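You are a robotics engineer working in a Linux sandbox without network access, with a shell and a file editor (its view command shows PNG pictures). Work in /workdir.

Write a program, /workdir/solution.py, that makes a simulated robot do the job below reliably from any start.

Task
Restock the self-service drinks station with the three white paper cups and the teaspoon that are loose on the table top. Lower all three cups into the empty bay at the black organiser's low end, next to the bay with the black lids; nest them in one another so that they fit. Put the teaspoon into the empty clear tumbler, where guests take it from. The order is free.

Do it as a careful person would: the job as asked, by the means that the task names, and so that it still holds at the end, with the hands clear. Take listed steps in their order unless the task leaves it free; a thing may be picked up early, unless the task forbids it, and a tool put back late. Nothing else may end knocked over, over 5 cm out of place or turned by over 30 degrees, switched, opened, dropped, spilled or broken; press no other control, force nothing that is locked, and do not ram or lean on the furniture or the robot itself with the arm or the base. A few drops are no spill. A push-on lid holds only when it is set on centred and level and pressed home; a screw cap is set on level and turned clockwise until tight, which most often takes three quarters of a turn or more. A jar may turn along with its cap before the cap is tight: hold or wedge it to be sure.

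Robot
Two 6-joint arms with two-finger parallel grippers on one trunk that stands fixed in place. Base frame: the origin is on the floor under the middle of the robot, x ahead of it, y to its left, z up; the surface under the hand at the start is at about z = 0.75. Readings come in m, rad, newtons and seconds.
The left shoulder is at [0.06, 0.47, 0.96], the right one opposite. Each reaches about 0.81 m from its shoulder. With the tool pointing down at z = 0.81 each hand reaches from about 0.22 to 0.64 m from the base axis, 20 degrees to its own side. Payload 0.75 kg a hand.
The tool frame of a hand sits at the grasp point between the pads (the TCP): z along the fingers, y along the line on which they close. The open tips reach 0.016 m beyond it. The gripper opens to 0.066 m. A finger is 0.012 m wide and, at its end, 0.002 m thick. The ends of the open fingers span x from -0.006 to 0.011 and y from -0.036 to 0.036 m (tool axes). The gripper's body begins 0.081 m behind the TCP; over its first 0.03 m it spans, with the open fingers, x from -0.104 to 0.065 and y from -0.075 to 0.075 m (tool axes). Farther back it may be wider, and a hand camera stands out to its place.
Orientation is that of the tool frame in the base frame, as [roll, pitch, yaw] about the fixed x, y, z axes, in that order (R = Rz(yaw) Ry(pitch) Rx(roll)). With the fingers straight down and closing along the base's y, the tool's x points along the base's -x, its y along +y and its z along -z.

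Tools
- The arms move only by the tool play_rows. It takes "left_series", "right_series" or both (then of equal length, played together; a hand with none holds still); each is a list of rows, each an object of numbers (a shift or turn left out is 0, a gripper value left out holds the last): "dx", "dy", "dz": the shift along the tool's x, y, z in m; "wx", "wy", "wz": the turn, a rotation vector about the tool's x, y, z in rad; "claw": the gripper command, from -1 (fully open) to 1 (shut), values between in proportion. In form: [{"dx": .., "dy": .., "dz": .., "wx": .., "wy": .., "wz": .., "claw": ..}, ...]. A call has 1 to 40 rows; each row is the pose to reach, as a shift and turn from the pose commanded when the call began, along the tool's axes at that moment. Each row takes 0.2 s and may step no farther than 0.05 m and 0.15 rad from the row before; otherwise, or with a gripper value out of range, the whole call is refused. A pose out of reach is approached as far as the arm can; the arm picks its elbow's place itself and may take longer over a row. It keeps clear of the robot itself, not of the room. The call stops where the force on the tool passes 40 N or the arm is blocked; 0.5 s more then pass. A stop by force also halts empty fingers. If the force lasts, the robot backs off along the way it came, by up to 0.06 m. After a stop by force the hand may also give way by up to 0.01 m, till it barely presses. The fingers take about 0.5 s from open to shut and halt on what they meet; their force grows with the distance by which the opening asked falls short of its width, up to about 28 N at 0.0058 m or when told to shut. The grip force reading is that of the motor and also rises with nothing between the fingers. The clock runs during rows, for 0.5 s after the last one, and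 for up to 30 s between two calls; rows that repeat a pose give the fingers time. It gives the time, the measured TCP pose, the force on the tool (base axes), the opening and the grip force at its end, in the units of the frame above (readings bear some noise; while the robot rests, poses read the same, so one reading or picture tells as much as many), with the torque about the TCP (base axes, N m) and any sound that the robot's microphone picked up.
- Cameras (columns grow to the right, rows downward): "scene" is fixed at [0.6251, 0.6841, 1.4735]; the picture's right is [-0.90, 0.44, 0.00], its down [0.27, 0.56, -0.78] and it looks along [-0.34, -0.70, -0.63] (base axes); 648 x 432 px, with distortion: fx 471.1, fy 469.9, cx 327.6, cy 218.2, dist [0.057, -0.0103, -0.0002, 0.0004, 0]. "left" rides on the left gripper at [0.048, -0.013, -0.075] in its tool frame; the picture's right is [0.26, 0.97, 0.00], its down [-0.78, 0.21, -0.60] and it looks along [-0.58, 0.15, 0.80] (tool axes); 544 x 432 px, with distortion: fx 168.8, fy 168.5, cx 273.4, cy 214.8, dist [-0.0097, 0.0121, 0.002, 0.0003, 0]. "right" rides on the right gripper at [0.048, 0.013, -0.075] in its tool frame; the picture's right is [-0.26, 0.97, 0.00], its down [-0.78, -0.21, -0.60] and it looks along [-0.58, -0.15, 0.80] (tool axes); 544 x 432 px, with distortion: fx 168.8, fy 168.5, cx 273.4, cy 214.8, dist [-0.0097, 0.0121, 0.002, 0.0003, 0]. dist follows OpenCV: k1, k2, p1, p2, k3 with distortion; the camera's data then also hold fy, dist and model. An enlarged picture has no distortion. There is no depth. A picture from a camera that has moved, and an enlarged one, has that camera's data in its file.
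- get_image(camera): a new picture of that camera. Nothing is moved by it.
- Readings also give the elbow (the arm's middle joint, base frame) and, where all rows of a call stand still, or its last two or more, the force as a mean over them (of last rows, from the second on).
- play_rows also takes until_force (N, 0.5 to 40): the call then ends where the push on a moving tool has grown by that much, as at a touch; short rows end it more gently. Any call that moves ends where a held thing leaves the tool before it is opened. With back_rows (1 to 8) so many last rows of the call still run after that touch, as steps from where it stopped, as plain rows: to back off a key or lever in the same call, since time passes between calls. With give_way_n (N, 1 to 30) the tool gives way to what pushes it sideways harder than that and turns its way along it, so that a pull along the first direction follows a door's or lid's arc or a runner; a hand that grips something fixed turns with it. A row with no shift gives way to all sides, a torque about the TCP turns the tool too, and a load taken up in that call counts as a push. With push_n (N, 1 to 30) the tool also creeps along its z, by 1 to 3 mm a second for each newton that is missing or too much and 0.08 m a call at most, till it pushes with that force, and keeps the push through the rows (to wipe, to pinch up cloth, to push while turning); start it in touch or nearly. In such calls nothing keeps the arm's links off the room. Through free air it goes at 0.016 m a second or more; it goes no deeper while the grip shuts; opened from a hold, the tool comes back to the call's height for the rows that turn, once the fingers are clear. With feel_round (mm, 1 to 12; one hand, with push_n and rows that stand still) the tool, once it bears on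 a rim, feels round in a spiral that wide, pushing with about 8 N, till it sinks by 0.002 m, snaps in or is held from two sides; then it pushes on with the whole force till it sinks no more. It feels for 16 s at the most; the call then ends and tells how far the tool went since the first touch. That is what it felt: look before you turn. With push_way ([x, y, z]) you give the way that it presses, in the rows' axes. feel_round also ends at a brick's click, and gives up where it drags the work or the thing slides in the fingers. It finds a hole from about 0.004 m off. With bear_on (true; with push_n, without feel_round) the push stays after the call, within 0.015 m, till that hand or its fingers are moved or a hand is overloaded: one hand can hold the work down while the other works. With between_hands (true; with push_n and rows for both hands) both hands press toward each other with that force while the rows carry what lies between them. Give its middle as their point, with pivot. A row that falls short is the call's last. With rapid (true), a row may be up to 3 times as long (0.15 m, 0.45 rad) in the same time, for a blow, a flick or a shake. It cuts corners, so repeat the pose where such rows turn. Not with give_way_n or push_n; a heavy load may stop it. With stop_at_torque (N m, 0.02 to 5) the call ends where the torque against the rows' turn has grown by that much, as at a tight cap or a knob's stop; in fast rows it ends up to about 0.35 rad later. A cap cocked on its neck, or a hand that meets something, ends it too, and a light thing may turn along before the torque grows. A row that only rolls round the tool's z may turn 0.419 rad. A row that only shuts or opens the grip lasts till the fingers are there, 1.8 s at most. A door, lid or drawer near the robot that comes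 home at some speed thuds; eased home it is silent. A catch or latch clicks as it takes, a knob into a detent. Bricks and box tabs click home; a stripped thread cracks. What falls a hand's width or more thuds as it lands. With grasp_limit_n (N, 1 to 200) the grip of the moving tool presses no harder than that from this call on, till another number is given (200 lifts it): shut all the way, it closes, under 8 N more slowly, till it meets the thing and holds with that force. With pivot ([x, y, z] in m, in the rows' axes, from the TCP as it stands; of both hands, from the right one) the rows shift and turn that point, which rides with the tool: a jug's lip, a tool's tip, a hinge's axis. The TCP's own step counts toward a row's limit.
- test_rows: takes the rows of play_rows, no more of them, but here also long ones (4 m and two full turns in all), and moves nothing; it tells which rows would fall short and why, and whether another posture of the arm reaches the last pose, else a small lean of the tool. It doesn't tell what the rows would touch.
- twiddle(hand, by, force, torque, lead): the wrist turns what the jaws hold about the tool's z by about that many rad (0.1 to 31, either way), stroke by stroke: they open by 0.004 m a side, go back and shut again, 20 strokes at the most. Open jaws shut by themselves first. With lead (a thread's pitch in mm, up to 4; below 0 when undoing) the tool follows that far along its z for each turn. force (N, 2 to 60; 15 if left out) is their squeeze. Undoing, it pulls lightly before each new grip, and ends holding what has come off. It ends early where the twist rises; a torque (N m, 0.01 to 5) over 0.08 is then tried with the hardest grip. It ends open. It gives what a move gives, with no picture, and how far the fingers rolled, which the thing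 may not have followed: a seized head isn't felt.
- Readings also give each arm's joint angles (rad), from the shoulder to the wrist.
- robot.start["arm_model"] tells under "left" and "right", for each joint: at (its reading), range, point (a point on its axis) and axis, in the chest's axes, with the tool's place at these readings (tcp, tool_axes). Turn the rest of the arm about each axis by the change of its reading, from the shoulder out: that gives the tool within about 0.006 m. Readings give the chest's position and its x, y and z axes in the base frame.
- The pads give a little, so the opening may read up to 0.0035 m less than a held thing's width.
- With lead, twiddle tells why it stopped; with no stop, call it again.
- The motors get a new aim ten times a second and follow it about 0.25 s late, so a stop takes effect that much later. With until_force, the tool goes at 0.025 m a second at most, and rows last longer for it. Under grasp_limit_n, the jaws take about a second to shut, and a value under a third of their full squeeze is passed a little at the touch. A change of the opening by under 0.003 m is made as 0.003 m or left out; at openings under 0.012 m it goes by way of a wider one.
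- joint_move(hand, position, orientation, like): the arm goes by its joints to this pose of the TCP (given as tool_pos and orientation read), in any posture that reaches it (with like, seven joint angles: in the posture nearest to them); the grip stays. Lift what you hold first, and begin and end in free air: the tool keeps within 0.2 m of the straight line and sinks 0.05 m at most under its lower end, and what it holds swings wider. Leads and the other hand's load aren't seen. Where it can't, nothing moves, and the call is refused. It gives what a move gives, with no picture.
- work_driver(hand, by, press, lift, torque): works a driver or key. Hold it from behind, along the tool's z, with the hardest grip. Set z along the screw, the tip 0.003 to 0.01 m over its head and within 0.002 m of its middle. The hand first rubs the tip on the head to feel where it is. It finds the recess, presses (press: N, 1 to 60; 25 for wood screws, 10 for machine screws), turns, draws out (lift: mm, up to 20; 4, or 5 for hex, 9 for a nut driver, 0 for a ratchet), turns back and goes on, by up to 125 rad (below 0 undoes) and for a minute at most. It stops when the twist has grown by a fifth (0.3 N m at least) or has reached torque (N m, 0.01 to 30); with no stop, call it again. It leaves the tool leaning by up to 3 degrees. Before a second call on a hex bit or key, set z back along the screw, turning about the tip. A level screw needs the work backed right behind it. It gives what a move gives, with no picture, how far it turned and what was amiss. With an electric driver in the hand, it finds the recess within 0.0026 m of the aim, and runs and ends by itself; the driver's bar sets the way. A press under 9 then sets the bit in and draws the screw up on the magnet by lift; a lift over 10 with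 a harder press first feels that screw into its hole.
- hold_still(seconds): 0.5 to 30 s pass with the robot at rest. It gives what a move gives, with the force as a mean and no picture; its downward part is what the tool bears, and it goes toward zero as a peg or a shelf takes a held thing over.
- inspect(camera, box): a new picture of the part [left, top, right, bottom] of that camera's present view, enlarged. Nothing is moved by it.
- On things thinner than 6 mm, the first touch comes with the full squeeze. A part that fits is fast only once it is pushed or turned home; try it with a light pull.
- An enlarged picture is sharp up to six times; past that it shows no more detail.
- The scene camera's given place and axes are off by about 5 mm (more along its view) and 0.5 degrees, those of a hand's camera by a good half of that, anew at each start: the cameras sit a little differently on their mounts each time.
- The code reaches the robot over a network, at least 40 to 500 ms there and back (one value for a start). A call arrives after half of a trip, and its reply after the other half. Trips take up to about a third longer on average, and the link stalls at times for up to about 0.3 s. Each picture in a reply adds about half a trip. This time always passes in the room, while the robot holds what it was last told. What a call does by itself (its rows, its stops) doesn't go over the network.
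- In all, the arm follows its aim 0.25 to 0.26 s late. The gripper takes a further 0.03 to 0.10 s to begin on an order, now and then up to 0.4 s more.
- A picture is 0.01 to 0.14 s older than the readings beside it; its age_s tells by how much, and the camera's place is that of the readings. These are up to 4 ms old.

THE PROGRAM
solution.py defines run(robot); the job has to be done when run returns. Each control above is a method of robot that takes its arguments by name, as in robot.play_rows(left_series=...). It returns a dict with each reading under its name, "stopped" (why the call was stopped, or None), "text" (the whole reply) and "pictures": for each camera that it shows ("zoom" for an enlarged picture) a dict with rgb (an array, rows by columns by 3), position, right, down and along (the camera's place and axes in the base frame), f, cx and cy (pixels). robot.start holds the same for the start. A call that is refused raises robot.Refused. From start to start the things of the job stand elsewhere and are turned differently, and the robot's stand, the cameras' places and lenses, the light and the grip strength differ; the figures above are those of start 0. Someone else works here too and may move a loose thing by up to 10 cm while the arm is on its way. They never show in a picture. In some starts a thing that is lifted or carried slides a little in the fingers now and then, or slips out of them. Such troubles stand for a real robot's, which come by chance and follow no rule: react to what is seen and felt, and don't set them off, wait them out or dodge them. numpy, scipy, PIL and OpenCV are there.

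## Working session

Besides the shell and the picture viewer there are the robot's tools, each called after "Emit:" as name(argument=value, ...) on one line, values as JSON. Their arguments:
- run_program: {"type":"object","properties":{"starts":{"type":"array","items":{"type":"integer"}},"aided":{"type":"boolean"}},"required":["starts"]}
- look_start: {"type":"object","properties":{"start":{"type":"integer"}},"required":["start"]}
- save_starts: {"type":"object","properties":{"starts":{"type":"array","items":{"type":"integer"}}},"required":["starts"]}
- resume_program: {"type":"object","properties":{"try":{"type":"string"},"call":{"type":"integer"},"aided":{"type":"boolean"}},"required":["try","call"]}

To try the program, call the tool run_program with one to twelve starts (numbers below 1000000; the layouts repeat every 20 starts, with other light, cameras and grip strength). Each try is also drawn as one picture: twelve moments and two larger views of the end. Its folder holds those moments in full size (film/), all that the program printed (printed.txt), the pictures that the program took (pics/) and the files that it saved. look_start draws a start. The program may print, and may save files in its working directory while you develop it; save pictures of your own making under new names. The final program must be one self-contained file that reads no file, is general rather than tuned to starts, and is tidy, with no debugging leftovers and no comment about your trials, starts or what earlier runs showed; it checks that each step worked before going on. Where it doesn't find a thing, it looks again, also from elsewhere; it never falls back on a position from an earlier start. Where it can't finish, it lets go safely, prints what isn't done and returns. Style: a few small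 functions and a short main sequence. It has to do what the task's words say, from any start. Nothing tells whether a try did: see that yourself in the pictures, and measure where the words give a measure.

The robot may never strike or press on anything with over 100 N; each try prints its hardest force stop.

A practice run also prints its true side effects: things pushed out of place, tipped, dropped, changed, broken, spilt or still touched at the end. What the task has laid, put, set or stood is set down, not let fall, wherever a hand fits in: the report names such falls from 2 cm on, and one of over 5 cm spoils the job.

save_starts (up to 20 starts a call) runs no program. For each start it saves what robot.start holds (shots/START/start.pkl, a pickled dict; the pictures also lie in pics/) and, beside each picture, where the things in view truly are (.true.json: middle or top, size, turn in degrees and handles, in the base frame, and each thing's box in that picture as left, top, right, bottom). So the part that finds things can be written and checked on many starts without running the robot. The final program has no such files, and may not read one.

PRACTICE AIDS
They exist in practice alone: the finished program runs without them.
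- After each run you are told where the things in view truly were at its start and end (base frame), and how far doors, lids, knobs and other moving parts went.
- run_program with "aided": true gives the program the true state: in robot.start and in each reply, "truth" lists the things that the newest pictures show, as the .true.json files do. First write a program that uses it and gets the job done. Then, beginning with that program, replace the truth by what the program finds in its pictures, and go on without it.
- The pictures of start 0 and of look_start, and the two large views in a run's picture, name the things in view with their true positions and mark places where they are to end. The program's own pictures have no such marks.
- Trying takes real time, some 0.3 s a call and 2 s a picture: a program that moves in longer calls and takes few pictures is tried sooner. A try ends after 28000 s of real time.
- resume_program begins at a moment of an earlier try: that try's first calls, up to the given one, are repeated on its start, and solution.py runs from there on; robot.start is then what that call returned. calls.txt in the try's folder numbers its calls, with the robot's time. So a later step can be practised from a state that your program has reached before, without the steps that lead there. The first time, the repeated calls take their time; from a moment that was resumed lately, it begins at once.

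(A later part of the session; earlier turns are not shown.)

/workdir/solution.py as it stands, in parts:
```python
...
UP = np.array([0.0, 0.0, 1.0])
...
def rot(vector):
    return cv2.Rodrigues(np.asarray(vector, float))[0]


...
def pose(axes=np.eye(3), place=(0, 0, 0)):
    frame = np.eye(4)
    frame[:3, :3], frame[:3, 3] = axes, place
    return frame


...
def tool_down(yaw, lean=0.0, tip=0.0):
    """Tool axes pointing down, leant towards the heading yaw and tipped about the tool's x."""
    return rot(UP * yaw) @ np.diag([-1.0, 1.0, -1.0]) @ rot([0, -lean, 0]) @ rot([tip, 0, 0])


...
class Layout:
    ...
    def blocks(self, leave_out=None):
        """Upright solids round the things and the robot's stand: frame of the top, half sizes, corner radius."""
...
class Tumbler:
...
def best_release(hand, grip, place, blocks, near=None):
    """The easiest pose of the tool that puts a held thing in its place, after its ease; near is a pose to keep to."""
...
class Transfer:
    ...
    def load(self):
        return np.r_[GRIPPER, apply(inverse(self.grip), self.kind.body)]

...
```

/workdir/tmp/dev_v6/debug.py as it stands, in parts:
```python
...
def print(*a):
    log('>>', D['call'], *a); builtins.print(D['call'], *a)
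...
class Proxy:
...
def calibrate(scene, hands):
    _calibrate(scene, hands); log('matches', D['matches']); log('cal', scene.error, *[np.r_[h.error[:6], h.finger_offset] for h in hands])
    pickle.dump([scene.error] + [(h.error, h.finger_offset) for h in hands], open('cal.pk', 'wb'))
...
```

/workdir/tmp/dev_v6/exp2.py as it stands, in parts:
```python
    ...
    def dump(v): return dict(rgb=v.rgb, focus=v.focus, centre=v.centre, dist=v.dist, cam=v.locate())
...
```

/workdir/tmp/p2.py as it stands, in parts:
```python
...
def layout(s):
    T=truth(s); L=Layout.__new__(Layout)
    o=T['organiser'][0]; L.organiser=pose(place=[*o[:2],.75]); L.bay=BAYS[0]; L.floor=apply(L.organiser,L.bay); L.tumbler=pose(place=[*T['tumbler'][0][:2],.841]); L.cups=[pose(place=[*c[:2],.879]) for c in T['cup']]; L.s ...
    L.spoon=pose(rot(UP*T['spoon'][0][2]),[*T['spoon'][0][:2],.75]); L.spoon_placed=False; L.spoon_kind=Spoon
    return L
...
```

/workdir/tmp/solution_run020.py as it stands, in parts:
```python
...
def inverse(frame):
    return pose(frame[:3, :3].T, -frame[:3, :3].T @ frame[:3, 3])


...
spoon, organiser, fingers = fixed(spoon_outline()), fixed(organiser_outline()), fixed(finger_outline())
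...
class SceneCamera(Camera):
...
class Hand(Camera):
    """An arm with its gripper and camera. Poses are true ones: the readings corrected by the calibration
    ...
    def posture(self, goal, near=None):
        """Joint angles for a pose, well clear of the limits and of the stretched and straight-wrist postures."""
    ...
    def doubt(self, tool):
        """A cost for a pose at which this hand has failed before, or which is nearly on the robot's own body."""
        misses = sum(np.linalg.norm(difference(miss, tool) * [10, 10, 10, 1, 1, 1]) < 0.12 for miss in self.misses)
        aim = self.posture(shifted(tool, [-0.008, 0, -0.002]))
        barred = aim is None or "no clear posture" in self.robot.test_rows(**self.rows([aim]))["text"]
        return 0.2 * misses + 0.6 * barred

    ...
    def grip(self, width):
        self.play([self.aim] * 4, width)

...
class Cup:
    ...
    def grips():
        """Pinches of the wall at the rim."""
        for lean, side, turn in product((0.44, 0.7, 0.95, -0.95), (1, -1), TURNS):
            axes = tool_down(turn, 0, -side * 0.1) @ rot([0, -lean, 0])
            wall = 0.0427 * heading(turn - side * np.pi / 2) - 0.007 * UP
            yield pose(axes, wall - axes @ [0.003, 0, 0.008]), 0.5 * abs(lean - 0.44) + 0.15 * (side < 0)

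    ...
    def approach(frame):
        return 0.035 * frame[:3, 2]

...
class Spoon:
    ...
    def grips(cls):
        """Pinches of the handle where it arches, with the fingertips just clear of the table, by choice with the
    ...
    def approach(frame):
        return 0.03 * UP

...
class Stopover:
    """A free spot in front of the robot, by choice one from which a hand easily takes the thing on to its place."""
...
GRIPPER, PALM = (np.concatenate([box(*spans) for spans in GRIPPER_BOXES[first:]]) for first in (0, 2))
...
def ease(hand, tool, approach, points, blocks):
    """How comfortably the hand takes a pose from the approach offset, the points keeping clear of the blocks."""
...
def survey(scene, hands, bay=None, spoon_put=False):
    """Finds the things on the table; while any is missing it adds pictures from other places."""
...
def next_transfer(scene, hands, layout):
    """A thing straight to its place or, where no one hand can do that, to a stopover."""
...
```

```bash
cd /workdir; awk '{printf "%s:%s:%s ", $1,$2,substr($4,1,4)}' runs/020_start47/calls.txt | cut -d' ' -f300-480; grep -h -E "plan teaspoon|spoon d|turned_spoon d" runs/019_*/log.txt runs/017_*/log.txt | cut -c1-190 | head -90
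```

```text
300:916.0:play 301:916.2:insp 302:916.4:insp 303:920.2:play 304:920.4:insp 305:920.6:insp 306:922.2:play 307:923.7:play 308:925.4:play 309:927.0:play 310:929.1:play 311:929.2:insp 312:929.5:insp 313:932.0:play 314:968.9:play 315:974.2:play 316:974.4:insp 317:974.6:insp 318:977.3:play 319:978.6:play 320:978.7:insp 321:979.0:insp 322:982.0:play 323:983.9:play 324:985.3:play 325:987.0:play 326:989.1:play 327:994.4:play 328:1001.3:play 329:1008.2:play 330:1012.1:play 331:1012.9:join 332:1013.1:insp 333:1013.3:insp 334:1013.5:insp 335:1013.7:insp 336:1014.0:insp 337:1014.2:insp 338:1014.5:insp 339:1014.7:insp 340:1021.6:play 341:1025.5:play 342:1025.6:insp 343:1030.2:play 344:1030.3:insp 345:1034.3:play 346:1034.5:insp 347:1038.0:play 348:1038.2:insp 349:1045.2:play 350:1052.1:play 351:1056.2:play 352:1057.1:join 353:1064.0:play 354:1067.8:play 355:1068.0:insp 356:1072.5:play 357:1072.7:insp 358:1076.6:play 359:1076.8:insp 360:1080.5:play 361:1080.7:insp 362:1087.7:play 363:1094.6:play 364:1098.6:play 365:1099.5:join 366:1129.6:test 367:1130.7:test 368:1161.4:play 369:1168.2:play 370:1171.7:play 371:1171.9:insp 372:1172.1:insp 373:1175.9:play 374:1176.0:insp 375:1176.3:insp 376:1177.8:play 377:1179.3:play 378:1180.9:play 379:1182.6:play 380:1184.7:play 381:1184.9:insp 382:1185.1:insp 383:1188.0:play 384:1221.6:play 385:1221.8:insp 386:1222.1:insp 387:1224.6:play 388:1225.9:play 389:1226.1:insp 390:1226.3:insp 391:1228.8:play 392:1230.4:play 393:1231.9:play 394:1233.7:play 395:1235.8:play 396:1240.7:play 397:1247.6:play 398:1254.5:play 399:1258.3:play 400:1259.2:join 401:1259.3:insp 402:1259.6:insp 403:1259.8:insp 404:1260.0:insp 405:1260.4:insp 406:1260.6:insp 407:1260.8:insp 408:1261.0:insp 409:1268.0:play 410:1271.8:play 411:1272.0:insp 412:1276.8:play 413:1276.9:insp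 414:1281.0:play 415:1281.2:insp 416:1284.7:play 417:1285.0:insp 418:1292.0:play 419:1299.0:play 420:1303.1:play 421:1303.9:join 422:1310.8:play 423:1314.7:play 424:1314.8:insp 425:1319.4:play 426:1319.5:insp 427:1323.5:play 428:1323.6:insp 429:1327.2:play 430:1327.4:insp 431:1334.3:play 432:1341.2:play 433:1345.1:play 434:1345.9:join 435:1376.0:test 436:1377.2:test 437:1407.8:play 438:1414.6:play 439:1418.1:play 440:1418.3:insp 441:1418.5:insp 442:1422.2:play 443:1422.4:insp 444:1422.6:insp 445:1424.1:play 446:1425.6:play 447:1427.1:play 448:1428.7:play 449:1430.8:play 450:1431.0:insp 451:1431.2:insp 452:1433.8:play 453:1467.5:play 454:1467.7:insp 455:1467.9:insp 456:1470.5:play 457:1471.7:play 458:1471.9:insp 459:1472.1:insp 460:1474.6:play 461:1476.2:play 462:1477.9:play 463:1480.1:play 464:1482.3:play 465:1487.2:play 466:1494.1:play 467:1501.0:play 468:1504.8:play 469:1505.7:join 470:1505.8:insp 471:1506.1:insp 472:1506.3:insp 473:1506.5:insp 474:1506.7:insp 475:1506.9:insp 476:1507.2:insp 477:1507.4:insp 478:1514.3:play 479:1518.2:play 480:1518.3:insp
  plan teaspoon tumbler right q [1.123 0.743 1.477 0.483 0.678 2.579] tool z [ 0.296  0.19  -0.936] at [-0.012  0.     0.005] cpu 11
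  [23] call 300 spoon d [ 0  0  0  0  0 -3] at [0.238 0.058 0.75 ] score [1.27] w 0.0216
  [24] call 303 spoon d [ 0  0  0  0  0 -1] at [0.238 0.058 0.75 ] score [1.23] w 0.0216
  [25] call 310 spoon d [  0  -4  -1  25  54 -40] at [0.238 0.053 0.764] score [0.61 0.57] w 0.0056
  [26] call 315 spoon d [  2  -1  -2 -17 -79  21] at [ 0.303 -0.178  0.8  ] score [0.74 0.72] w 0.0056
  [27] call 319 spoon d [  0   0   0  -9 -22   2] at [ 0.299 -0.182  0.786] score [0.73 0.68] w 0.0056
  plan teaspoon tumbler right q [ 0.898  0.774  1.456  0.011  1.327 -0.176] tool z [ 0.435 -0.    -0.9  ] at [-0.019  0.     0.003] cpu 7
  [29] call 368 spoon d [-1 -1  0  0  0  3] at [ 0.3  -0.18  0.75] score [1.23] w 0.0216
  [30] call 371 spoon d [0 0 0 0 0 2] at [ 0.3   -0.181  0.75 ] score [1.16] w 0.0216
  [31] call 378 spoon d [ 1  0  1 38 23 -7] at [ 0.297 -0.184  0.767] score [0.71 0.61] w 0.0061
  [33] call 385 spoon d [ 1  1  1 31  8 45] at [ 0.566 -0.209  0.921] score [0.79 0.67] w 0.0061
  [34] call 389 spoon d [ 1  0  0  1 -3  9] at [ 0.568 -0.211  0.863] score [0.75 0.7 ] w 0.0061
  plan teaspoon tumbler right q [0.93  0.873 1.227 0.05  1.324 0.273] tool z [ 0.296 -0.    -0.955] at [-0.019  0.     0.003] cpu 9
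  [27] call 349 spoon d [-1  0  0  0  0  7] at [ 0.308 -0.106  0.75 ] score [1.22] w 0.0188
  [28] call 352 spoon d [-1 -1  0  0  0  0] at [ 0.307 -0.106  0.75 ] score [0.95] w 0.0188
  [29] call 359 spoon d [ -1   0   0  76  67 -21] at [ 0.306 -0.11   0.765] score [0.56 0.46] w 0.0063
  [31] call 366 spoon d [  1  -1   0  24 -12 -16] at [ 0.492 -0.137  0.922] score [0.57 0.37] w 0.0063
  [32] call 370 spoon d [-1  0  0  9  3  4] at [ 0.489 -0.134  0.861] score [0.51 0.37] w 0.0063
  plan teaspoon tumbler right q [0.95  0.948 1.041 0.132 1.284 0.793] tool z [ 0.149 -0.    -0.989] at [-0.019  0.     0.002] cpu 7
  [33] call 409 spoon d [0 0 0 0 0 7] at [ 0.321 -0.028  0.75 ] score [1.25] w 0.0191
  [34] call 412 spoon d [-1 -1  0  0  0 -4] at [ 0.32  -0.029  0.75 ] score [0.73] w 0.0191
  [35] call 419 spoon d [  1   0   1  37 -37   3] at [ 0.318 -0.03   0.763] score [0.33 0.27] w 0.0061
  [38] call 430 spoon d [ -1  -1  -3 -30  35  -1] at [ 0.302 -0.299  0.803] score [0.42 0.36] w 0.0061
  [39] call 434 spoon d [  0  -1  -1 -47  15  -2] at [ 0.3   -0.301  0.785] score [0.34 0.3 ] w 0.0061
  plan teaspoon tumbler right q [0.513 0.595 1.853 0.135 1.162 0.202] tool z [ 0.435 -0.    -0.9  ] at [-0.019  0.     0.003] cpu 4
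  [41] call 481 spoon d [ 0  0  0  0  0 -3] at [ 0.299 -0.299  0.75 ] score [1.27] w 0.0191
  [42] call 484 spoon d [0 0 0 0 0 2] at [ 0.299 -0.299  0.75 ] score [0.96] w 0.0191
  [43] call 491 spoon d [ -1   0  -1  31 -15   5] at [ 0.299 -0.298  0.77 ] score [0.45 0.28] w 0.0064
  [45] call 498 spoon d [  2  -1   2   3 -29 -15] at [ 0.529 -0.101  0.922] score [0.75 0.67] w 0.0061
  [46] call 502 spoon d [0 0 0 5 9 2] at [ 0.53  -0.104  0.862] score [0.74 0.73] w 0.0061
  plan teaspoon tumbler right q [ 1.089  1.042  0.882 -0.335  1.153 -1.634] tool z [ 0.296 -0.    -0.955] at [-0.019  0.     0.003] cpu 14
  [27] call 357 spoon d [0 0 0 0 0 4] at [0.407 0.015 0.75 ] score [1.34] w 0.0194
  [28] call 360 spoon d [0 0 0 0 0 0] at [0.408 0.015 0.75 ] score [1.33] w 0.0194
  [29] call 367 spoon d [ -2   0   0 -35  22 -10] at [0.405 0.007 0.753] score [0.69 0.69] w 0.006
  [31] call 373 spoon d [  1   1  -1  -4   7 -77] at [ 0.458 -0.235  0.919] score [0.72 0.61] w 0.006
  [32] call 377 spoon d [  0  -1   1 -29  -3  59] at [ 0.458 -0.236  0.862] score [0.81 0.74] w 0.006
  plan teaspoon tumbler right q [1.125 0.745 1.479 0.478 0.67  2.59 ] tool z [ 0.296  0.19  -0.936] at [-0.012  0.     0.005] cpu 12
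  [23] call 288 spoon d [ 0  0  0  0  0 10] at [0.239 0.052 0.75 ] score [1.32] w 0.0218
  [24] call 291 spoon d [ 0  0  0  0  0 -1] at [0.239 0.051 0.75 ] score [1.4] w 0.0218
  plan teaspoon tumbler right q [1.12  0.679 1.666 0.725 0.432 2.368] tool z [ 0.435  0.179 -0.882] at [-0.012  0.     0.005] cpu 23
  [26] call 340 spoon d [-2 -7  0  0  0  6] at [0.235 0.04  0.75 ] score [0.99] w 0.0189
  plan teaspoon tumbler right q [1.028 0.605 1.736 0.424 0.694 2.608] tool z [ 0.149  0.196 -0.969] at [-0.024  0.     0.004] cpu 6
  [29] call 385 turned_spoon d [  0   0   0   0   0 -12] at [ 0.257 -0.029  0.75 ] score [1.03] w 0.019
  [30] call 388 turned_spoon d [ 0  2  0  0  0 20] at [ 0.257 -0.027  0.75 ] score [0.92] w 0.019
  [31] call 395 turned_spoon d [  0   2   3 -45 -33  31] at [ 0.253 -0.029  0.767] score [0.4  0.35] w 0.0015
  [33] call 402 turned_spoon d [  1   0  -2  -8 -45  23] at [ 0.568 -0.218  0.92 ] score [0.53 0.38] w 0.0015
  [34] call 406 turned_spoon d [  0   1  -2  24 -45  27] at [ 0.566 -0.22   0.861] score [0.44 0.35] w 0.0015
  plan teaspoon table right q [ 1.117  0.792  1.385  0.526  0.861 -1.051] tool z [-0.343 -0.187 -0.921] at [-0.012  0.     0.005] cpu 83
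  [23] call 287 spoon d [ 0  0  0  0  0 -6] at [0.227 0.022 0.75 ] score [1.23] w 0.0189
  [24] call 290 spoon d [ 0  0  0  0  0 -6] at [0.227 0.022 0.75 ] score [1.14] w 0.0189
  [25] call 297 spoon d [ 0  1 -1 27  0 50] at [0.224 0.021 0.762] score [0.58 0.53] w 0.0054
  [26] call 302 spoon d [  0   1  -3   5 -29 -29] at [ 0.358 -0.181  0.796] score [0.27 0.22] w 0.0019
  [27] call 306 spoon d [ -1   2  -5 195  59 -48] at [ 0.36  -0.178  0.782] score [0.27 0.26] w 0.0019
  plan teaspoon tumbler right q [ 1.034  0.672  1.675 -0.462  0.972 -0.848] tool z [ 0.435 -0.    -0.9  ] at [-0.019  0.     0.003] cpu 6
  [29] call 354 spoon d [  0   0   0   0   0 -21] at [ 0.365 -0.178  0.75 ] score [1.11] w 0.0192
  [30] call 357 spoon d [ 0  2  0  0  0 -5] at [ 0.365 -0.176  0.75 ] score [0.82] w 0.0192
  [31] call 364 spoon d [  0   1   0  74 -79  24] at [ 0.364 -0.18   0.768] score [0.69 0.64] w 0.0059
  [33] call 370 spoon d [  1   2  -1 105  17  52] at [ 0.55  -0.205  0.923] score [1.1  1.07] w 0.0062
  [34] call 374 spoon d [-1  1  0  2 -2 11] at [ 0.549 -0.205  0.863] score [1.06 0.65] w 0.0062
  plan teaspoon tumbler right q [1.123 0.748 1.468 0.491 0.695 2.539] tool z [ 0.296  0.19  -0.936] at [-0.012  0.     0.005] cpu 13
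  [20] call 283 spoon d [  0  -1   0   0   0 -10] at [0.235 0.059 0.75 ] score [0.9] w 0.0191
  [21] call 286 spoon d [0 0 0 0 0 3] at [0.235 0.059 0.75 ] score [0.97] w 0.0191
  [22] call 293 spoon d [  -2   -1   -4 -164  -31    4] at [0.232 0.056 0.76 ] score [0.31 0.27] w 0.0018
  [24] call 299 spoon d [-2  1  3 66 -7 89] at [ 0.563 -0.21   0.926] score [0.51 0.39] w 0.0018
  [25] call 303 spoon d [ 0  1 -1 46 -4 28] at [ 0.566 -0.216  0.859] score [0.55 0.48] w 0.0018
  plan teaspoon tumbler right q [0.935 0.868 1.234 0.047 1.321 0.262] tool z [ 0.296 -0.    -0.955] at [-0.019  0.     0.003] cpu 9
  [22] call 322 spoon d [  1   0   0   0   0 -12] at [ 0.309 -0.106  0.75 ] score [1.26] w 0.0188
  [23] call 325 spoon d [-1 -1  0  0  0 -1] at [ 0.308 -0.106  0.75 ] score [1.06] w 0.0188
  [24] call 332 spoon d [ 0  1  1 26  6 -9] at [ 0.307 -0.109  0.767] score [0.58 0.49] w 0.0061
  [26] call 338 spoon d [ 0  0  1 11 -7  7] at [ 0.496 -0.134  0.921] score [0.62 0.52] w 0.0061
  [27] call 342 spoon d [-1 -1  0 -8  5 30] at [ 0.494 -0.131  0.862] score [0.64 0.57] w 0.0061
  plan teaspoon table right q [ 1.173  0.871  1.192  0.304  1.063 -0.839] tool z [-0.149 -0.196 -0.969] at [-0.012  0.     0.004] cpu 65
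  [23] call 301 spoon d [ 1  1  0  0  0 -9] at [0.226 0.027 0.75 ] score [1.23] w 0.019
  [24] call 304 spoon d [0 0 0 0 0 1] at [0.226 0.027 0.75 ] score [1.26] w 0.019
  [25] call 311 spoon d [-1  3  0 10 36 28] at [0.22  0.024 0.757] score [0.53 0.5 ] w 0.0053
  [26] call 315 spoon d [  0  -1  -1  26 -96  13] at [ 0.301 -0.12   0.801] score [0.71 0.65] w 0.0053
  [27] call 319 spoon d [  1   1   2  19 -20 -11] at [ 0.302 -0.117  0.788] score [0.6  0.54] w 0.0053
  plan teaspoon tumbler right q [ 1.111  0.716  1.531 -0.195  1.071 -0.59 ] tool z [ 0.296 -0.    -0.955] at [-0.019  0.     0.003] cpu 6
  [29] call 367 spoon d [1 0 0 0 0 2] at [ 0.3   -0.121  0.75 ] score [1.23] w 0.0194
  [30] call 370 spoon d [  0   1   0   0   0 -16] at [ 0.3   -0.121  0.75 ] score [1.29] w 0.0194
  [31] call 377 spoon d [-2  0  0 -8 57 -4] at [ 0.296 -0.124  0.764] score [0.84 0.59] w 0.0061
  [33] call 383 spoon d [ -1  -2  -1 -59 -24 -39] at [ 0.556 -0.237  0.922] score [1.03 1.02] w 0.0061
  [34] call 387 spoon d [ 0 -1  0 11 -1  0] at [ 0.556 -0.237  0.861] score [1.   0.94] w 0.0061
  plan teaspoon tumbler right q [0.948 0.941 1.053 0.132 1.278 0.801] tool z [ 0.149 -0.    -0.989] at [-0.019  0.     0.002] cpu 7
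  [33] call 405 spoon d [0 0 0 0 0 0] at [ 0.322 -0.029  0.75 ] score [1.29] w 0.0194
  [34] call 408 spoon d [-1  0  0  0  0  4] at [ 0.321 -0.029  0.75 ] score [0.74] w 0.0194
  [35] call 416 spoon d [  1   1  -2 -14   1  11] at [ 0.316 -0.035  0.758] score [0.34 0.26] w 0.0061
  plan teaspoon tumbler right q [ 1.089  1.039  0.89  -0.336  1.148 -1.635] tool z [ 0.296 -0.    -0.955] at [-0.019  0.     0.003] cpu 15
  [20] call 283 spoon d [0 0 0 0 0 0] at [0.407 0.014 0.75 ] score [1.36] w 0.0216
  [21] call 286 spoon d [ 0  0  0  0  0 -1] at [0.407 0.015 0.75 ] score [1.28] w 0.0216
```

```bash
cd /workdir; cat tmp/p2.py; ls shots | head -30; ls runs/019_start12 | head -50; sed -n 60,140p dev/a_core.py
```

```text
from ld3 import *
class R: start=pickle.load(open('/workdir/shots/0/start.pkl','rb'))
H=[Hand(R,'left'),Hand(R,'right')]
def layout(s):
    T=truth(s); L=Layout.__new__(Layout)
    o=T['organiser'][0]; L.organiser=pose(place=[*o[:2],.75]); L.bay=BAYS[0]; L.floor=apply(L.organiser,L.bay); L.tumbler=pose(place=[*T['tumbler'][0][:2],.841]); L.cups=[pose(place=[*c[:2],.879]) for c in T['cup']]; L.stack=None
    L.spoon=pose(rot(UP*T['spoon'][0][2]),[*T['spoon'][0][:2],.75]); L.spoon_placed=False; L.spoon_kind=Spoon
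    return L
def sim(L,tag,verbose=True):
    for k in range(8):
        if not L.undone(): return True
        t0=time.time(); X=next_transfer(None,H,L); t1=time.time()-t0
        if X is None: print(tag,'no plan',round(t1)); return False
        h,g,f=X.hand,X.grip,X.frame
        try:
            h.angles=h.parking(); r0=route(h,shifted(f@g,X.kind.approach(f)),GRIPPER,X.blocks,TABLE+.155)
            q=h.angles=h.posture(shifted(f@g,0.025*UP))
            sc,t=best_release(h,g,X.place,X.blocks)
            r=route(h,shifted(t@np.eye(4),X.place.rise*UP),X.load(),X.blocks,TABLE+.06)
            h.angles=h.posture(shifted(t,.04*UP)); up=way_up(h,h.angles,GRIPPER,TABLE+.24,X.blocks)
            e=t@inverse(g)
            if verbose or X.place.frame is None or up is None: print(tag,X.kind.name,X.place.name,h.name,g[:3,2],g[0,0].round(1),apply(g,[.0037,0,.016])[0].round(3),q,h.posture(t),round(sc,2),'tilt',np.arccos(-e[2,0]).round(2),'minelbow',min(a[2] for a in sum(r,[])+sum(r0,[])).round(2),'carry',np.array([apply(h.tool(a),X.load())[:,2].min()-TABLE for a in sum(r,[])])[::4],'minx',min(h.tool(a)[0,3] for a in sum(r,[])).round(2),'NOUP' if up is None else '',round(t1,1),flush=True)
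        except Trouble as e: print(tag,X.kind.name,e); return False
        if X.kind is Cup:
            L.cups=[c for c in L.cups if c is not f]
            if X.place.frame is None: L.cups.append(pose(place=[*e[:2,3],.879]))
            else: L.stack=pose(place=L.floor+(.129+.016*L.stacked())*UP)
        else: L.spoon=e; L.spoon_placed=X.place.frame is not None
if __name__=='__main__':
    for s in map(int,sys.argv[1:]):
        L=layout(s)
        if s>2: L.cups=[]; L.stack=pose(place=L.floor+.161*UP)
        sim(L,s)
0
1
10
11
12
13
14
15
16
17
18
19
2
3
4
5
6
7
8
9
001_survey.pkl
002_cup.pkl
003_cup.pkl
004_cup.pkl
005_organiser.pkl
006_cup.pkl
007_cup.pkl
008_survey.pkl
009_cup.pkl
010_cup.pkl
011_cup.pkl
012_cup_rim.pkl
013_cup.pkl
014_cup.pkl
015_survey.pkl
016_cup.pkl
017_cup.pkl
018_cup.pkl
019_cup_rim.pkl
020_cup.pkl
021_cup.pkl
022_survey.pkl
023_spoon.pkl
024_spoon.pkl
025_spoon.pkl
026_spoon.pkl
027_spoon.pkl
028_survey.pkl
029_spoon.pkl
030_spoon.pkl
031_spoon.pkl
032_tumbler_rim.pkl
033_spoon.pkl
034_spoon.pkl
035_survey.pkl
cal.pk
calls.txt
film
film.png
log.txt
pics
printed.txt
solution.py
    return frame


def inverse(frame):
    return pose(frame[:3, :3].T, -frame[:3, :3].T @ frame[:3, 3])


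def apply(frame, points):
    return np.asarray(points) @ frame[:3, :3].T + frame[:3, 3]


def shifted(frame, by):
    return pose(frame[:3, :3], frame[:3, 3] + by)


def nudged(frame, change):
    """The frame shifted by change[:3] and turned about its own origin by change[3:]."""
    return pose(rot(change[3:]) @ frame[:3, :3], frame[:3, 3] + change[:3])


def difference(start, goal):
    """The change that nudges start onto goal."""
    return np.r_[goal[:3, 3] - start[:3, 3], rotvec(goal[:3, :3] @ start[:3, :3].T)]


def angle_about(axis, start, goal):
    """The turn about the axis that brings one direction nearest to another."""
    return np.arctan2(axis @ np.cross(start, goal), start @ goal - (axis @ start) * (axis @ goal))


def heading(angle):
    return np.array([np.cos(angle), np.sin(angle), 0.0])


def tool_down(yaw, lean=0.0, tip=0.0):
    """Tool axes pointing down, leant towards the heading yaw and tipped about the tool's x."""
    return rot(UP * yaw) @ np.diag([-1.0, 1.0, -1.0]) @ rot([0, -lean, 0]) @ rot([tip, 0, 0])


def circle(radius, count=25, height=0.0):
    angles = np.linspace(0, 2 * np.pi, count)
    return np.c_[radius * np.cos(angles), radius * np.sin(angles), np.full(count, height)]


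# ---------------------------------------------------------------- pictures

class Grid:
    """A level raster over the work area; rows run along x, columns along y."""

    def __init__(self, height, cell):
        self.cell, self.origin = cell, np.array([WORK_AREA[0][0], WORK_AREA[1][0], height])
        self.x, self.y = (np.arange(*span, cell) for span in WORK_AREA)

    def point(self, row, column):
        return self.origin + self.cell * np.stack([row, column, 0 * row], axis=-1)


class View:
    """A picture and the camera that took it; locate() gives its place by the latest calibration, and tool is
    the pose of a gripper that is in the way."""

    def __init__(self, picture, locate):
        self.locate, self.tool, self.size = locate, None, np.array(picture["rgb"].shape[1::-1])
        self.lens = np.array([[picture["f"], 0, picture["cx"]], [0, picture["f"], picture["cy"]], [0, 0, 1]])
        self.grey = np.sqrt(picture["rgb"].astype(np.float32) @ np.float32([0.2, 0.35, 0.45]) + 10)

    @property
    def eye(self):
        return self.locate()[:3, 3]

    @cached_property
    def slopes(self):
        """The brightness gradient, in units of its noise."""
        smooth = cv2.GaussianBlur(self.grey, (0, 0), 0.9)
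        gradient = np.dstack([cv2.Sobel(smooth, -1, 1, 0), cv2.Sobel(smooth, -1, 0, 1)])
        return gradient / max(np.median(np.linalg.norm(gradient, axis=2)), 0.05)

    def project(self, points):
        """Pixels of the points; those behind the camera land far outside the picture."""
        rays = apply(inverse(self.locate()), points) @ self.lens.T
        return np.where(rays[:, 2:] > 0.005, rays[:, :2] / np.maximum(rays[:, 2:], 0.005), -1e4)
```

```bash
cd /workdir/tmp; cat ld3.py | head -20; cat > p3.py <<'EOF'
from p2 import *
import solution as S
def grip_for(lean,side=1,along=-0.019,tip=0):
    axes = tool_down(np.pi * (side > 0), 0, tip) @ rot([0, side * lean, 0])
    place = [along, 0, 0.001 + 0.005 * abs(lean) + 0.01 * abs(tip)]
    return pose(axes, place - axes @ [0.0037, 0, 0.016])
L=layout(7); L.cups=[]; L.stack=pose(place=L.floor+.161*UP)
print(L.floor, L.tumbler[:3,3])
for t in [(0.565,-0.047),(0.593,-0.122),(0.588,-0.065),(0.548,-0.242),(0.48,-0.2)]:
    L.tumbler=pose(place=[*t,.841]); B=L.blocks()
    print('tumbler',t)
    for h in H:
        for side in (1,-1):
            print('  ',h.name.ljust(5),side,[round(best_release(h,grip_for(l,side),Tumbler(L),B)[0],2) for l in (0.9,0.75,0.6,0.45,0.3,0.15,0,-0.15,-0.35)],flush=True)
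EOF
time python p3.py
```

```text
from ld2 import *
import time
def mk(d):
    rgb=cv2.imdecode(d['jpg'],1)
    v=View(dict(rgb=rgb,f=d['f'],cx=d['cx'],cy=d['cy']),lambda c=d['cam']:c); v.rgb=rgb; return v
def load(path): return [mk(d) for d in pickle.load(open(path,'rb'))]
def truth(s):
    from truth import things
    T=things(s%20,'/workdir/shots')
    g=lambda n:[np.r_[t.get('centre',t.get('top'))[:2],np.radians(t['yaw'])] for t in T if n in t['name']]
    return dict(cup=g('paper cup'),tumbler=g('tumbler'),spoon=g('teaspoon'),organiser=[b[:3]+[-0.055,-0.056,np.pi/2] for b in g('bay')],fallen=[])
def show(v,shape,frame,k=1,im=None,col=(0,255,0),gamma=.6):
    return draw(v,[carried(frame,shape(apply(inverse(frame),v.eye)))[:,:3]],dots=True,k=k,im=im,col=col,gamma=gamma)
[0.6  0.21 0.75] [ 0.56 -0.05  0.84]
tumbler (0.565, -0.047)
   left  1 [-inf, -inf, -inf, -inf, np.float64(-0.04), np.float64(0.02), -inf, -inf, -inf]
   left  -1 [-inf, -inf, -inf, np.float64(-0.17), np.float64(-0.07), -inf, -inf, -inf, -inf]
   right 1 [-inf, np.float64(0.02), np.float64(0.16), np.float64(0.21), np.float64(0.19), np.float64(0.11), -inf, -inf, -inf]
   right -1 [-inf, np.float64(-0.02), np.float64(0.14), np.float64(0.17), np.float64(0.13), -inf, -inf, -inf, -inf]
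tumbler (0.593, -0.122)
   left  1 [-inf, -inf, -inf, -inf, -inf, -inf, -inf, -inf, -inf]
   left  -1 [-inf, -inf, -inf, -inf, -inf, -inf, -inf, -inf, -inf]
   right 1 [-inf, np.float64(0.22), np.float64(0.24), np.float64(0.27), np.float64(0.27), np.float64(0.1), -inf, -inf, -inf]
   right -1 [np.float64(-0.14), np.float64(0.14), np.float64(0.2), np.float64(0.27), np.float64(0.14), -inf, -inf, -inf, -inf]
tumbler (0.588, -0.065)
   left  1 [-inf, -inf, -inf, -inf, -inf, -inf, -inf, -inf, -inf]
   left  -1 [-inf, -inf, -inf, -inf, -inf, -inf, -inf, -inf, -inf]
   right 1 [-inf, np.float64(-0.1), np.float64(0.12), np.float64(0.21), np.float64(0.16), np.float64(0.11), -inf, -inf, -inf]
   right -1 [-inf, np.float64(-0.09), np.float64(0.09), np.float64(0.1), np.float64(0.13), -inf, -inf, -inf, -inf]
tumbler (0.548, -0.242)
   left  1 [-inf, -inf, -inf, -inf, -inf, -inf, -inf, -inf, -inf]
   left  -1 [-inf, -inf, -inf, -inf, -inf, -inf, -inf, -inf, -inf]
   right 1 [np.float64(0.45), np.float64(0.45), np.float64(0.41), np.float64(0.38), np.float64(0.26), np.float64(0.11), -inf, -inf, -inf]
   right -1 [np.float64(0.37), np.float64(0.41), np.float64(0.4), np.float64(0.31), np.float64(0.16), -inf, -inf, -inf, -inf]
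tumbler (0.48, -0.2)
   left  1 [-inf, -inf, -inf, -inf, -inf, -inf, -inf, -inf, -inf]
   left  -1 [-inf, -inf, -inf, -inf, -inf, -inf, -inf, -inf, -inf]
   right 1 [np.float64(0.48), np.float64(0.45), np.float64(0.4), np.float64(0.38), np.float64(0.26), np.float64(0.11), -inf, -inf, -inf]
   right -1 [np.float64(0.42), np.float64(0.42), np.float64(0.41), np.float64(0.33), np.float64(0.16), -inf, -inf, -inf, -inf]
real	2m0.540s
user	1m58.688s
sys	0m0.469s
```

```bash
cd /workdir/tmp; cat > p4.py <<'EOF'
from p2 import *
import sys
for h in H: h.doubt=lambda tool: 0
L=layout(7); L.cups=[]; L.stack=pose(place=L.floor+.161*UP)
print(L.spoon[:3,3])
def table(frame):
    B=L.blocks(); P=Tumbler(L)
    for h in H:
        o=[(ease(h,frame@g,Spoon.approach(frame),GRIPPER,B)-c,c,g) for g,c in Spoon.grips()]
        o=sorted([x for x in o if np.isfinite(x[0])],key=lambda x:-x[0])[:10]
        for s,c,g in o:
            print('  ',h.name,'pick',round(s,2),'cost',round(c,2),'z',g[:3,2],'rel',round(best_release(h,g,P,B)[0]+.1-c,2),flush=True)
table(L.spoon)
X=next_transfer(None,H,L); print(X.hand.name,X.place.name,X.grip[:3,2])
keep=[(L.tumbler,[0,0],.14)]; St=Stopover(H,Spoon,Tumbler(L),X.blocks,keep)
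sc,t=best_release(X.hand,X.grip,St,X.blocks+keep); e=t@inverse(X.grip); print('aside',e[:3,3],np.degrees(np.arctan2(e[1,0],e[0,0])),sc)
L.spoon=pose(e[:3,:3],[*e[:2,3],.75]); table(L.spoon)
EOF
time python p4.py
```

```text
[0.3  0.14 0.75]
   left pick 0.45 cost 0.01 z [ 0.3  -0.   -0.96] rel 0.04
   left pick 0.42 cost 0.05 z [ 0.15 -0.   -0.99] rel 0.07
   left pick 0.4 cost 0.03 z [ 0.43 -0.   -0.9 ] rel -inf
   left pick 0.39 cost 0.07 z [ 0.3  -0.   -0.96] rel -inf
   left pick 0.38 cost 0.09 z [ 0.  0. -1.] rel -inf
   left pick 0.36 cost 0.09 z [ 0.43 -0.   -0.9 ] rel 0.03
   left pick 0.35 cost 0.11 z [ 0.15 -0.   -0.99] rel -inf
   left pick 0.34 cost 0.12 z [ 0.3  -0.   -0.96] rel -inf
   left pick 0.33 cost 0.13 z [ 0.43 -0.   -0.9 ] rel -inf
   left pick 0.32 cost 0.15 z [ 0.  0. -1.] rel -inf
   right pick -0.38 cost 0.5 z [-0.15 -0.39 -0.91] rel -inf
   right pick -0.39 cost 0.55 z [-0.34 -0.37 -0.87] rel -inf
left tumbler [ 0.15 -0.   -0.99]
aside [0.3  0.12 0.75] 90.0 0.1616662496891409
   left pick 0.43 cost 0.05 z [ 0.15 -0.   -0.99] rel 0.07
   left pick 0.4 cost 0.09 z [ 0.  0. -1.] rel -inf
   left pick 0.38 cost 0.01 z [ 0.3  -0.   -0.96] rel 0.04
   left pick 0.37 cost 0.11 z [ 0.15 -0.   -0.99] rel -inf
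   left pick 0.35 cost 0.07 z [ 0.3  -0.   -0.96] rel -inf
   left pick 0.33 cost 0.15 z [ 0.  0. -1.] rel -inf
   left pick 0.33 cost 0.12 z [ 0.3  -0.   -0.96] rel -inf
   left pick 0.32 cost 0.16 z [ 0.15 -0.   -0.99] rel -inf
   left pick 0.29 cost 0.12 z [-0.15  0.   -0.99] rel -inf
   left pick 0.29 cost 0.2 z [ 0.  0. -1.] rel -inf
   right pick 0.17 cost 0.03 z [ 0.43 -0.   -0.9 ] rel 0.28
   right pick 0.11 cost 0.01 z [ 0.3  -0.   -0.96] rel 0.28
   right pick 0.11 cost 0.06 z [ 0.56 -0.   -0.83] rel 0.2
   right pick 0.07 cost 0.12 z [ 0.56 -0.   -0.83] rel 0.15
   right pick 0.06 cost 0.09 z [ 0.43 -0.   -0.9 ] rel 0.19
   right pick 0.06 cost 0.17 z [ 0.43  0.   -0.9 ] rel 0.1
   right pick 0.04 cost 0.19 z [ 0.43 -0.18 -0.88] rel 0.12
   right pick 0.01 cost 0.21 z [ 0.56  0.   -0.83] rel 0.03
   right pick -0.0 cost 0.16 z [ 0.3   0.   -0.96] rel 0.07
   right pick -0.01 cost 0.17 z [ 0.56 -0.   -0.83] rel -inf
real	1m29.501s
user	1m28.813s
sys	0m0.233s
```

```bash
cd /workdir; cat > dev/exp10.py <<'EOF'


def run(robot):
    robot = Proxy(robot)
    scene, hands = SceneCamera(robot), [Hand(robot, "left"), Hand(robot, "right")]
    calibrate(scene, hands)
    L = survey(scene, hands)
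    B, P, frame = L.blocks(), Tumbler(L), L.spoon
    pickle.dump(dict(L.__dict__, spoon_kind=None), open('layout.pk', 'wb'))
    for h in hands:
        o = [(ease(h, frame @ g, Spoon.approach(frame), GRIPPER, B) - c, c, g) for g, c in Spoon.grips()]
        o = sorted([x for x in o if np.isfinite(x[0])], key=lambda x: -x[0])[:6]
        for s, c, g in o:
            builtins.print(h.name, 'pick', round(s, 2), 'cost', round(c, 2), 'z', g[:3, 2], 'q', h.posture(frame @ g), 'rel', round(best_release(h, g, P, B)[0] + .1 - c, 2), 'doubt', h.doubt(frame @ g))
    builtins.print(frame[:3, 3], frame[:3, 0], [h.error for h in hands])
EOF
sh build.sh dev/debug.py dev/exp10.py
```

```text
(no output)
```

Emit:
resume_program(try="020_start47", call=365, aided=true)

```text
start 47: the program crashed; ended at 1100 s after 0 calls; force stops 0; side effects: none; picture: runs/021_start47/film.png
truly, at the start (base frame, m): paper cup middle [0.46, 0.2, 0.815], turned -100.0 degrees; front left organiser bay top [0.596, 0.213, 0.753], turned -90.0 degrees; paper cup middle [0.418, 0.333, 0.815], turned -63.0 degrees; paper cup middle [0.289, 0.234, 0.815], turned -166.0 degrees; teaspoon middle [0.299, 0.142, 0.757], turned -171.0 degrees; tumbler middle [0.565, -0.047, 0.796], turned 40.0 degrees; cup lid middle [0.596, 0.087, 0.791], turned 120.0 degrees; cup lid middle [0.596, 0.087, 0.785], turned 30.0 degrees; cup lid middle [0.596, 0.087, 0.779], turned -60.0 degrees
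truly, at the end (base frame, m): paper cup middle [0.594, 0.214, 0.818], turned -131.0 degrees; paper cup middle [0.594, 0.214, 0.834], turned -136.0 degrees; paper cup middle [0.594, 0.214, 0.85], turned 89.0 degrees; teaspoon middle [0.305, 0.18, 0.757], turned 75.0 degrees; tumbler middle [0.565, -0.047, 0.796], turned 40.0 degrees; sponge middle [0.285, -0.77, 0.766]; cup lid middle [0.313, 0.531, 0.779], turned -115.0 degrees; cup lid middle [0.313, 0.531, 0.773], turned 178.0 degrees; cup lid middle [0.313, 0.531, 0.767], turned 110.0 degrees; plastic bag middle [0.38, 0.547, 0.773]; cup lid middle [0.44, 0.559, 0.785], turned -48.0 degrees; cup lid middle [0.44, 0.559, 0.779], turned -115.0 degrees; wooden tray middle [0.378, 0.536, 0.758], turned -90.0 degrees; cup lid middle [0.44, 0.559, 0.773], turned 177.0 degrees; cup lid middle [0.44, 0.559, 0.767], turned 110.0 degrees
Traceback (most recent call last):
  File "solution.py", line 1345, in run
    scene, hands = SceneCamera(robot), [Hand(robot, "left"), Hand(robot, "right")]
                   ~~~~~~~~~~~^^^^^^^
  File "solution.py", line 520, in __init__
    super().__init__(robot, "scene")
    ~~~~~~~~~~~~~~~~^^^^^^^^^^^^^^^^
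  File "solution.py", line 492, in __init__
    self.robot, self.name, self.lens = robot, name, robot.start["pictures"][name]
                                                    ~~~~~~~~~~~~~~~~~~~~~~~^^^^^^
KeyError: 'scene'
```

Emit:
save_starts(starts=[47])

```text
shots/47: start.pkl, pics/000_scene.true.json, pics/000_right.true.json, pics/000_left.true.json
```

```bash
cd /workdir; cat > tmp/mkres.py <<'EOF'
import pickle,sys
s=pickle.load(open(f'/workdir/shots/{sys.argv[1]}/start.pkl','rb'))
import numpy as np
def plain(x):
    if isinstance(x,dict): return {k:plain(v) for k,v in x.items()}
    if isinstance(x,(list,tuple)): return [plain(v) for v in x]
    if isinstance(x,np.ndarray): return x.tolist()
    return x
open('/workdir/dev/res.py','w').write(f'''

ARM = {plain(s["arm_model"])!r}
CHEST = {plain(s["chest position"])!r}
_proxy_init = Proxy.__init__
def _resumed(self, robot):
    _proxy_init(self, robot)
    if 'scene' not in robot.start['pictures'] or 'arm_model' not in robot.start:
        start = dict(robot.hold_still(seconds=0.5)); start['pictures'] = {{}}
        for name in ('scene', 'left', 'right'):
            start['pictures'][name] = robot.get_image(camera=name)['pictures'][name]
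        start['arm_model'] = ARM; start['chest position'] = CHEST
        self.start = start
Proxy.__init__ = _resumed
''')
EOF
python tmp/mkres.py 47; sh build.sh dev/debug.py dev/res.py dev/exp10.py; wc solution.py
```

```text
 1369  8343 68682 solution.py
```

Emit:
resume_program(try="020_start47", call=365, aided=true)

```text
start 47: the program ran to its end; ended at 1377 s after 98 calls; force stops 0; side effects: none; picture: runs/023_start47/film.png
truly, at the start (base frame, m): paper cup middle [0.46, 0.2, 0.815], turned -100.0 degrees; front left organiser bay top [0.596, 0.213, 0.753], turned -90.0 degrees; paper cup middle [0.418, 0.333, 0.815], turned -63.0 degrees; paper cup middle [0.289, 0.234, 0.815], turned -166.0 degrees; teaspoon middle [0.299, 0.142, 0.757], turned -171.0 degrees; tumbler middle [0.565, -0.047, 0.796], turned 40.0 degrees; cup lid middle [0.596, 0.087, 0.791], turned 120.0 degrees; cup lid middle [0.596, 0.087, 0.785], turned 30.0 degrees; cup lid middle [0.596, 0.087, 0.779], turned -60.0 degrees
truly, at the end (base frame, m): paper cup middle [0.594, 0.214, 0.818], turned -131.0 degrees; paper cup middle [0.594, 0.214, 0.834], turned -136.0 degrees; paper cup middle [0.594, 0.214, 0.85], turned 89.0 degrees; teaspoon middle [0.305, 0.18, 0.757], turned 75.0 degrees; tumbler middle [0.565, -0.047, 0.796], turned 40.0 degrees; sponge middle [0.285, -0.77, 0.766]; cup lid middle [0.313, 0.531, 0.779], turned -115.0 degrees; cup lid middle [0.313, 0.531, 0.773], turned 178.0 degrees; cup lid middle [0.313, 0.531, 0.767], turned 110.0 degrees; plastic bag middle [0.38, 0.547, 0.773]; cup lid middle [0.44, 0.559, 0.785], turned -48.0 degrees; cup lid middle [0.44, 0.559, 0.779], turned -115.0 degrees; wooden tray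 middle [0.378, 0.536, 0.758], turned -90.0 degrees; cup lid middle [0.44, 0.559, 0.773], turned 177.0 degrees; cup lid middle [0.44, 0.559, 0.767], turned 110.0 degrees
left pick 0.46 cost 0.01 z [ 0.296 -0.    -0.955] q [ 1.035  0.612  1.756 -0.218  0.971 -0.664] rel 0.02 doubt 0.0
left pick 0.44 cost 0.03 z [ 0.435 -0.    -0.9  ] q [ 1.083  0.688  1.653 -0.294  1.131 -0.59 ] rel -0.06 doubt 0.0
left pick 0.42 cost 0.05 z [ 0.149 -0.    -0.989] q [ 0.981  0.547  1.853 -0.114  0.816 -0.775] rel 0.06 doubt 0.0
left pick 0.4 cost 0.07 z [ 0.296 -0.    -0.955] q [ 1.01   0.588  1.804 -0.229  0.943 -0.677] rel -inf doubt 0.0
left pick 0.38 cost 0.09 z [ 0.435 -0.    -0.9  ] q [ 1.059  0.663  1.706 -0.307  1.099 -0.597] rel -inf doubt 0.0
left pick 0.36 cost 0.11 z [ 0.149 -0.    -0.989] q [ 0.952  0.526  1.896 -0.121  0.792 -0.796] rel -inf doubt 0.0
right pick -0.03 cost 0.06 z [ 0.565 -0.    -0.825] q [1.184 0.988 1.079 0.171 0.446 2.882] rel 0.21 doubt 0.0
right pick -0.04 cost 0.21 z [ 0.565  0.    -0.825] q [ 1.188  1.     1.042  0.161  0.473 -0.245] rel 0.06 doubt 0.0
right pick -0.1 cost 0.12 z [ 0.565 -0.    -0.825] q [1.187 1.048 0.956 0.155 0.509 2.902] rel 0.16 doubt 0.0
right pick -0.16 cost 0.27 z [ 0.565  0.    -0.825] q [ 1.19   1.063  0.913  0.146  0.539 -0.227] rel -0.1 doubt 0.0
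right pick -0.18 cost 0.17 z [ 0.565 -0.    -0.825] q [1.189 1.103 0.842 0.143 0.568 2.917] rel -inf doubt 0.0
right pick -0.18 cost 0.23 z [ 0.565  0.164 -0.809] q [1.123 1.037 0.986 0.522 0.557 2.649] rel 0.06 doubt 0.0
[0.299 0.181 0.75 ] [0.27  0.963 0.   ] [array([ 0.007,  0.001, -0.   , -0.037,  0.026,  0.025, -0.002, -0.001,  0.001,  0.004,  0.001, -0.   ,  0.006, -0.003, -0.003, -0.003, -0.   ,  0.   ]), array([ 0.015,  0.   ,  0.   , -0.046,  0.029,  0.068,  0.002,  0.002,  0.   , -0.004, -0.001,  0.001,  0.   , -0.001,  0.003,  0.004, -0.001,  0.001])]
```

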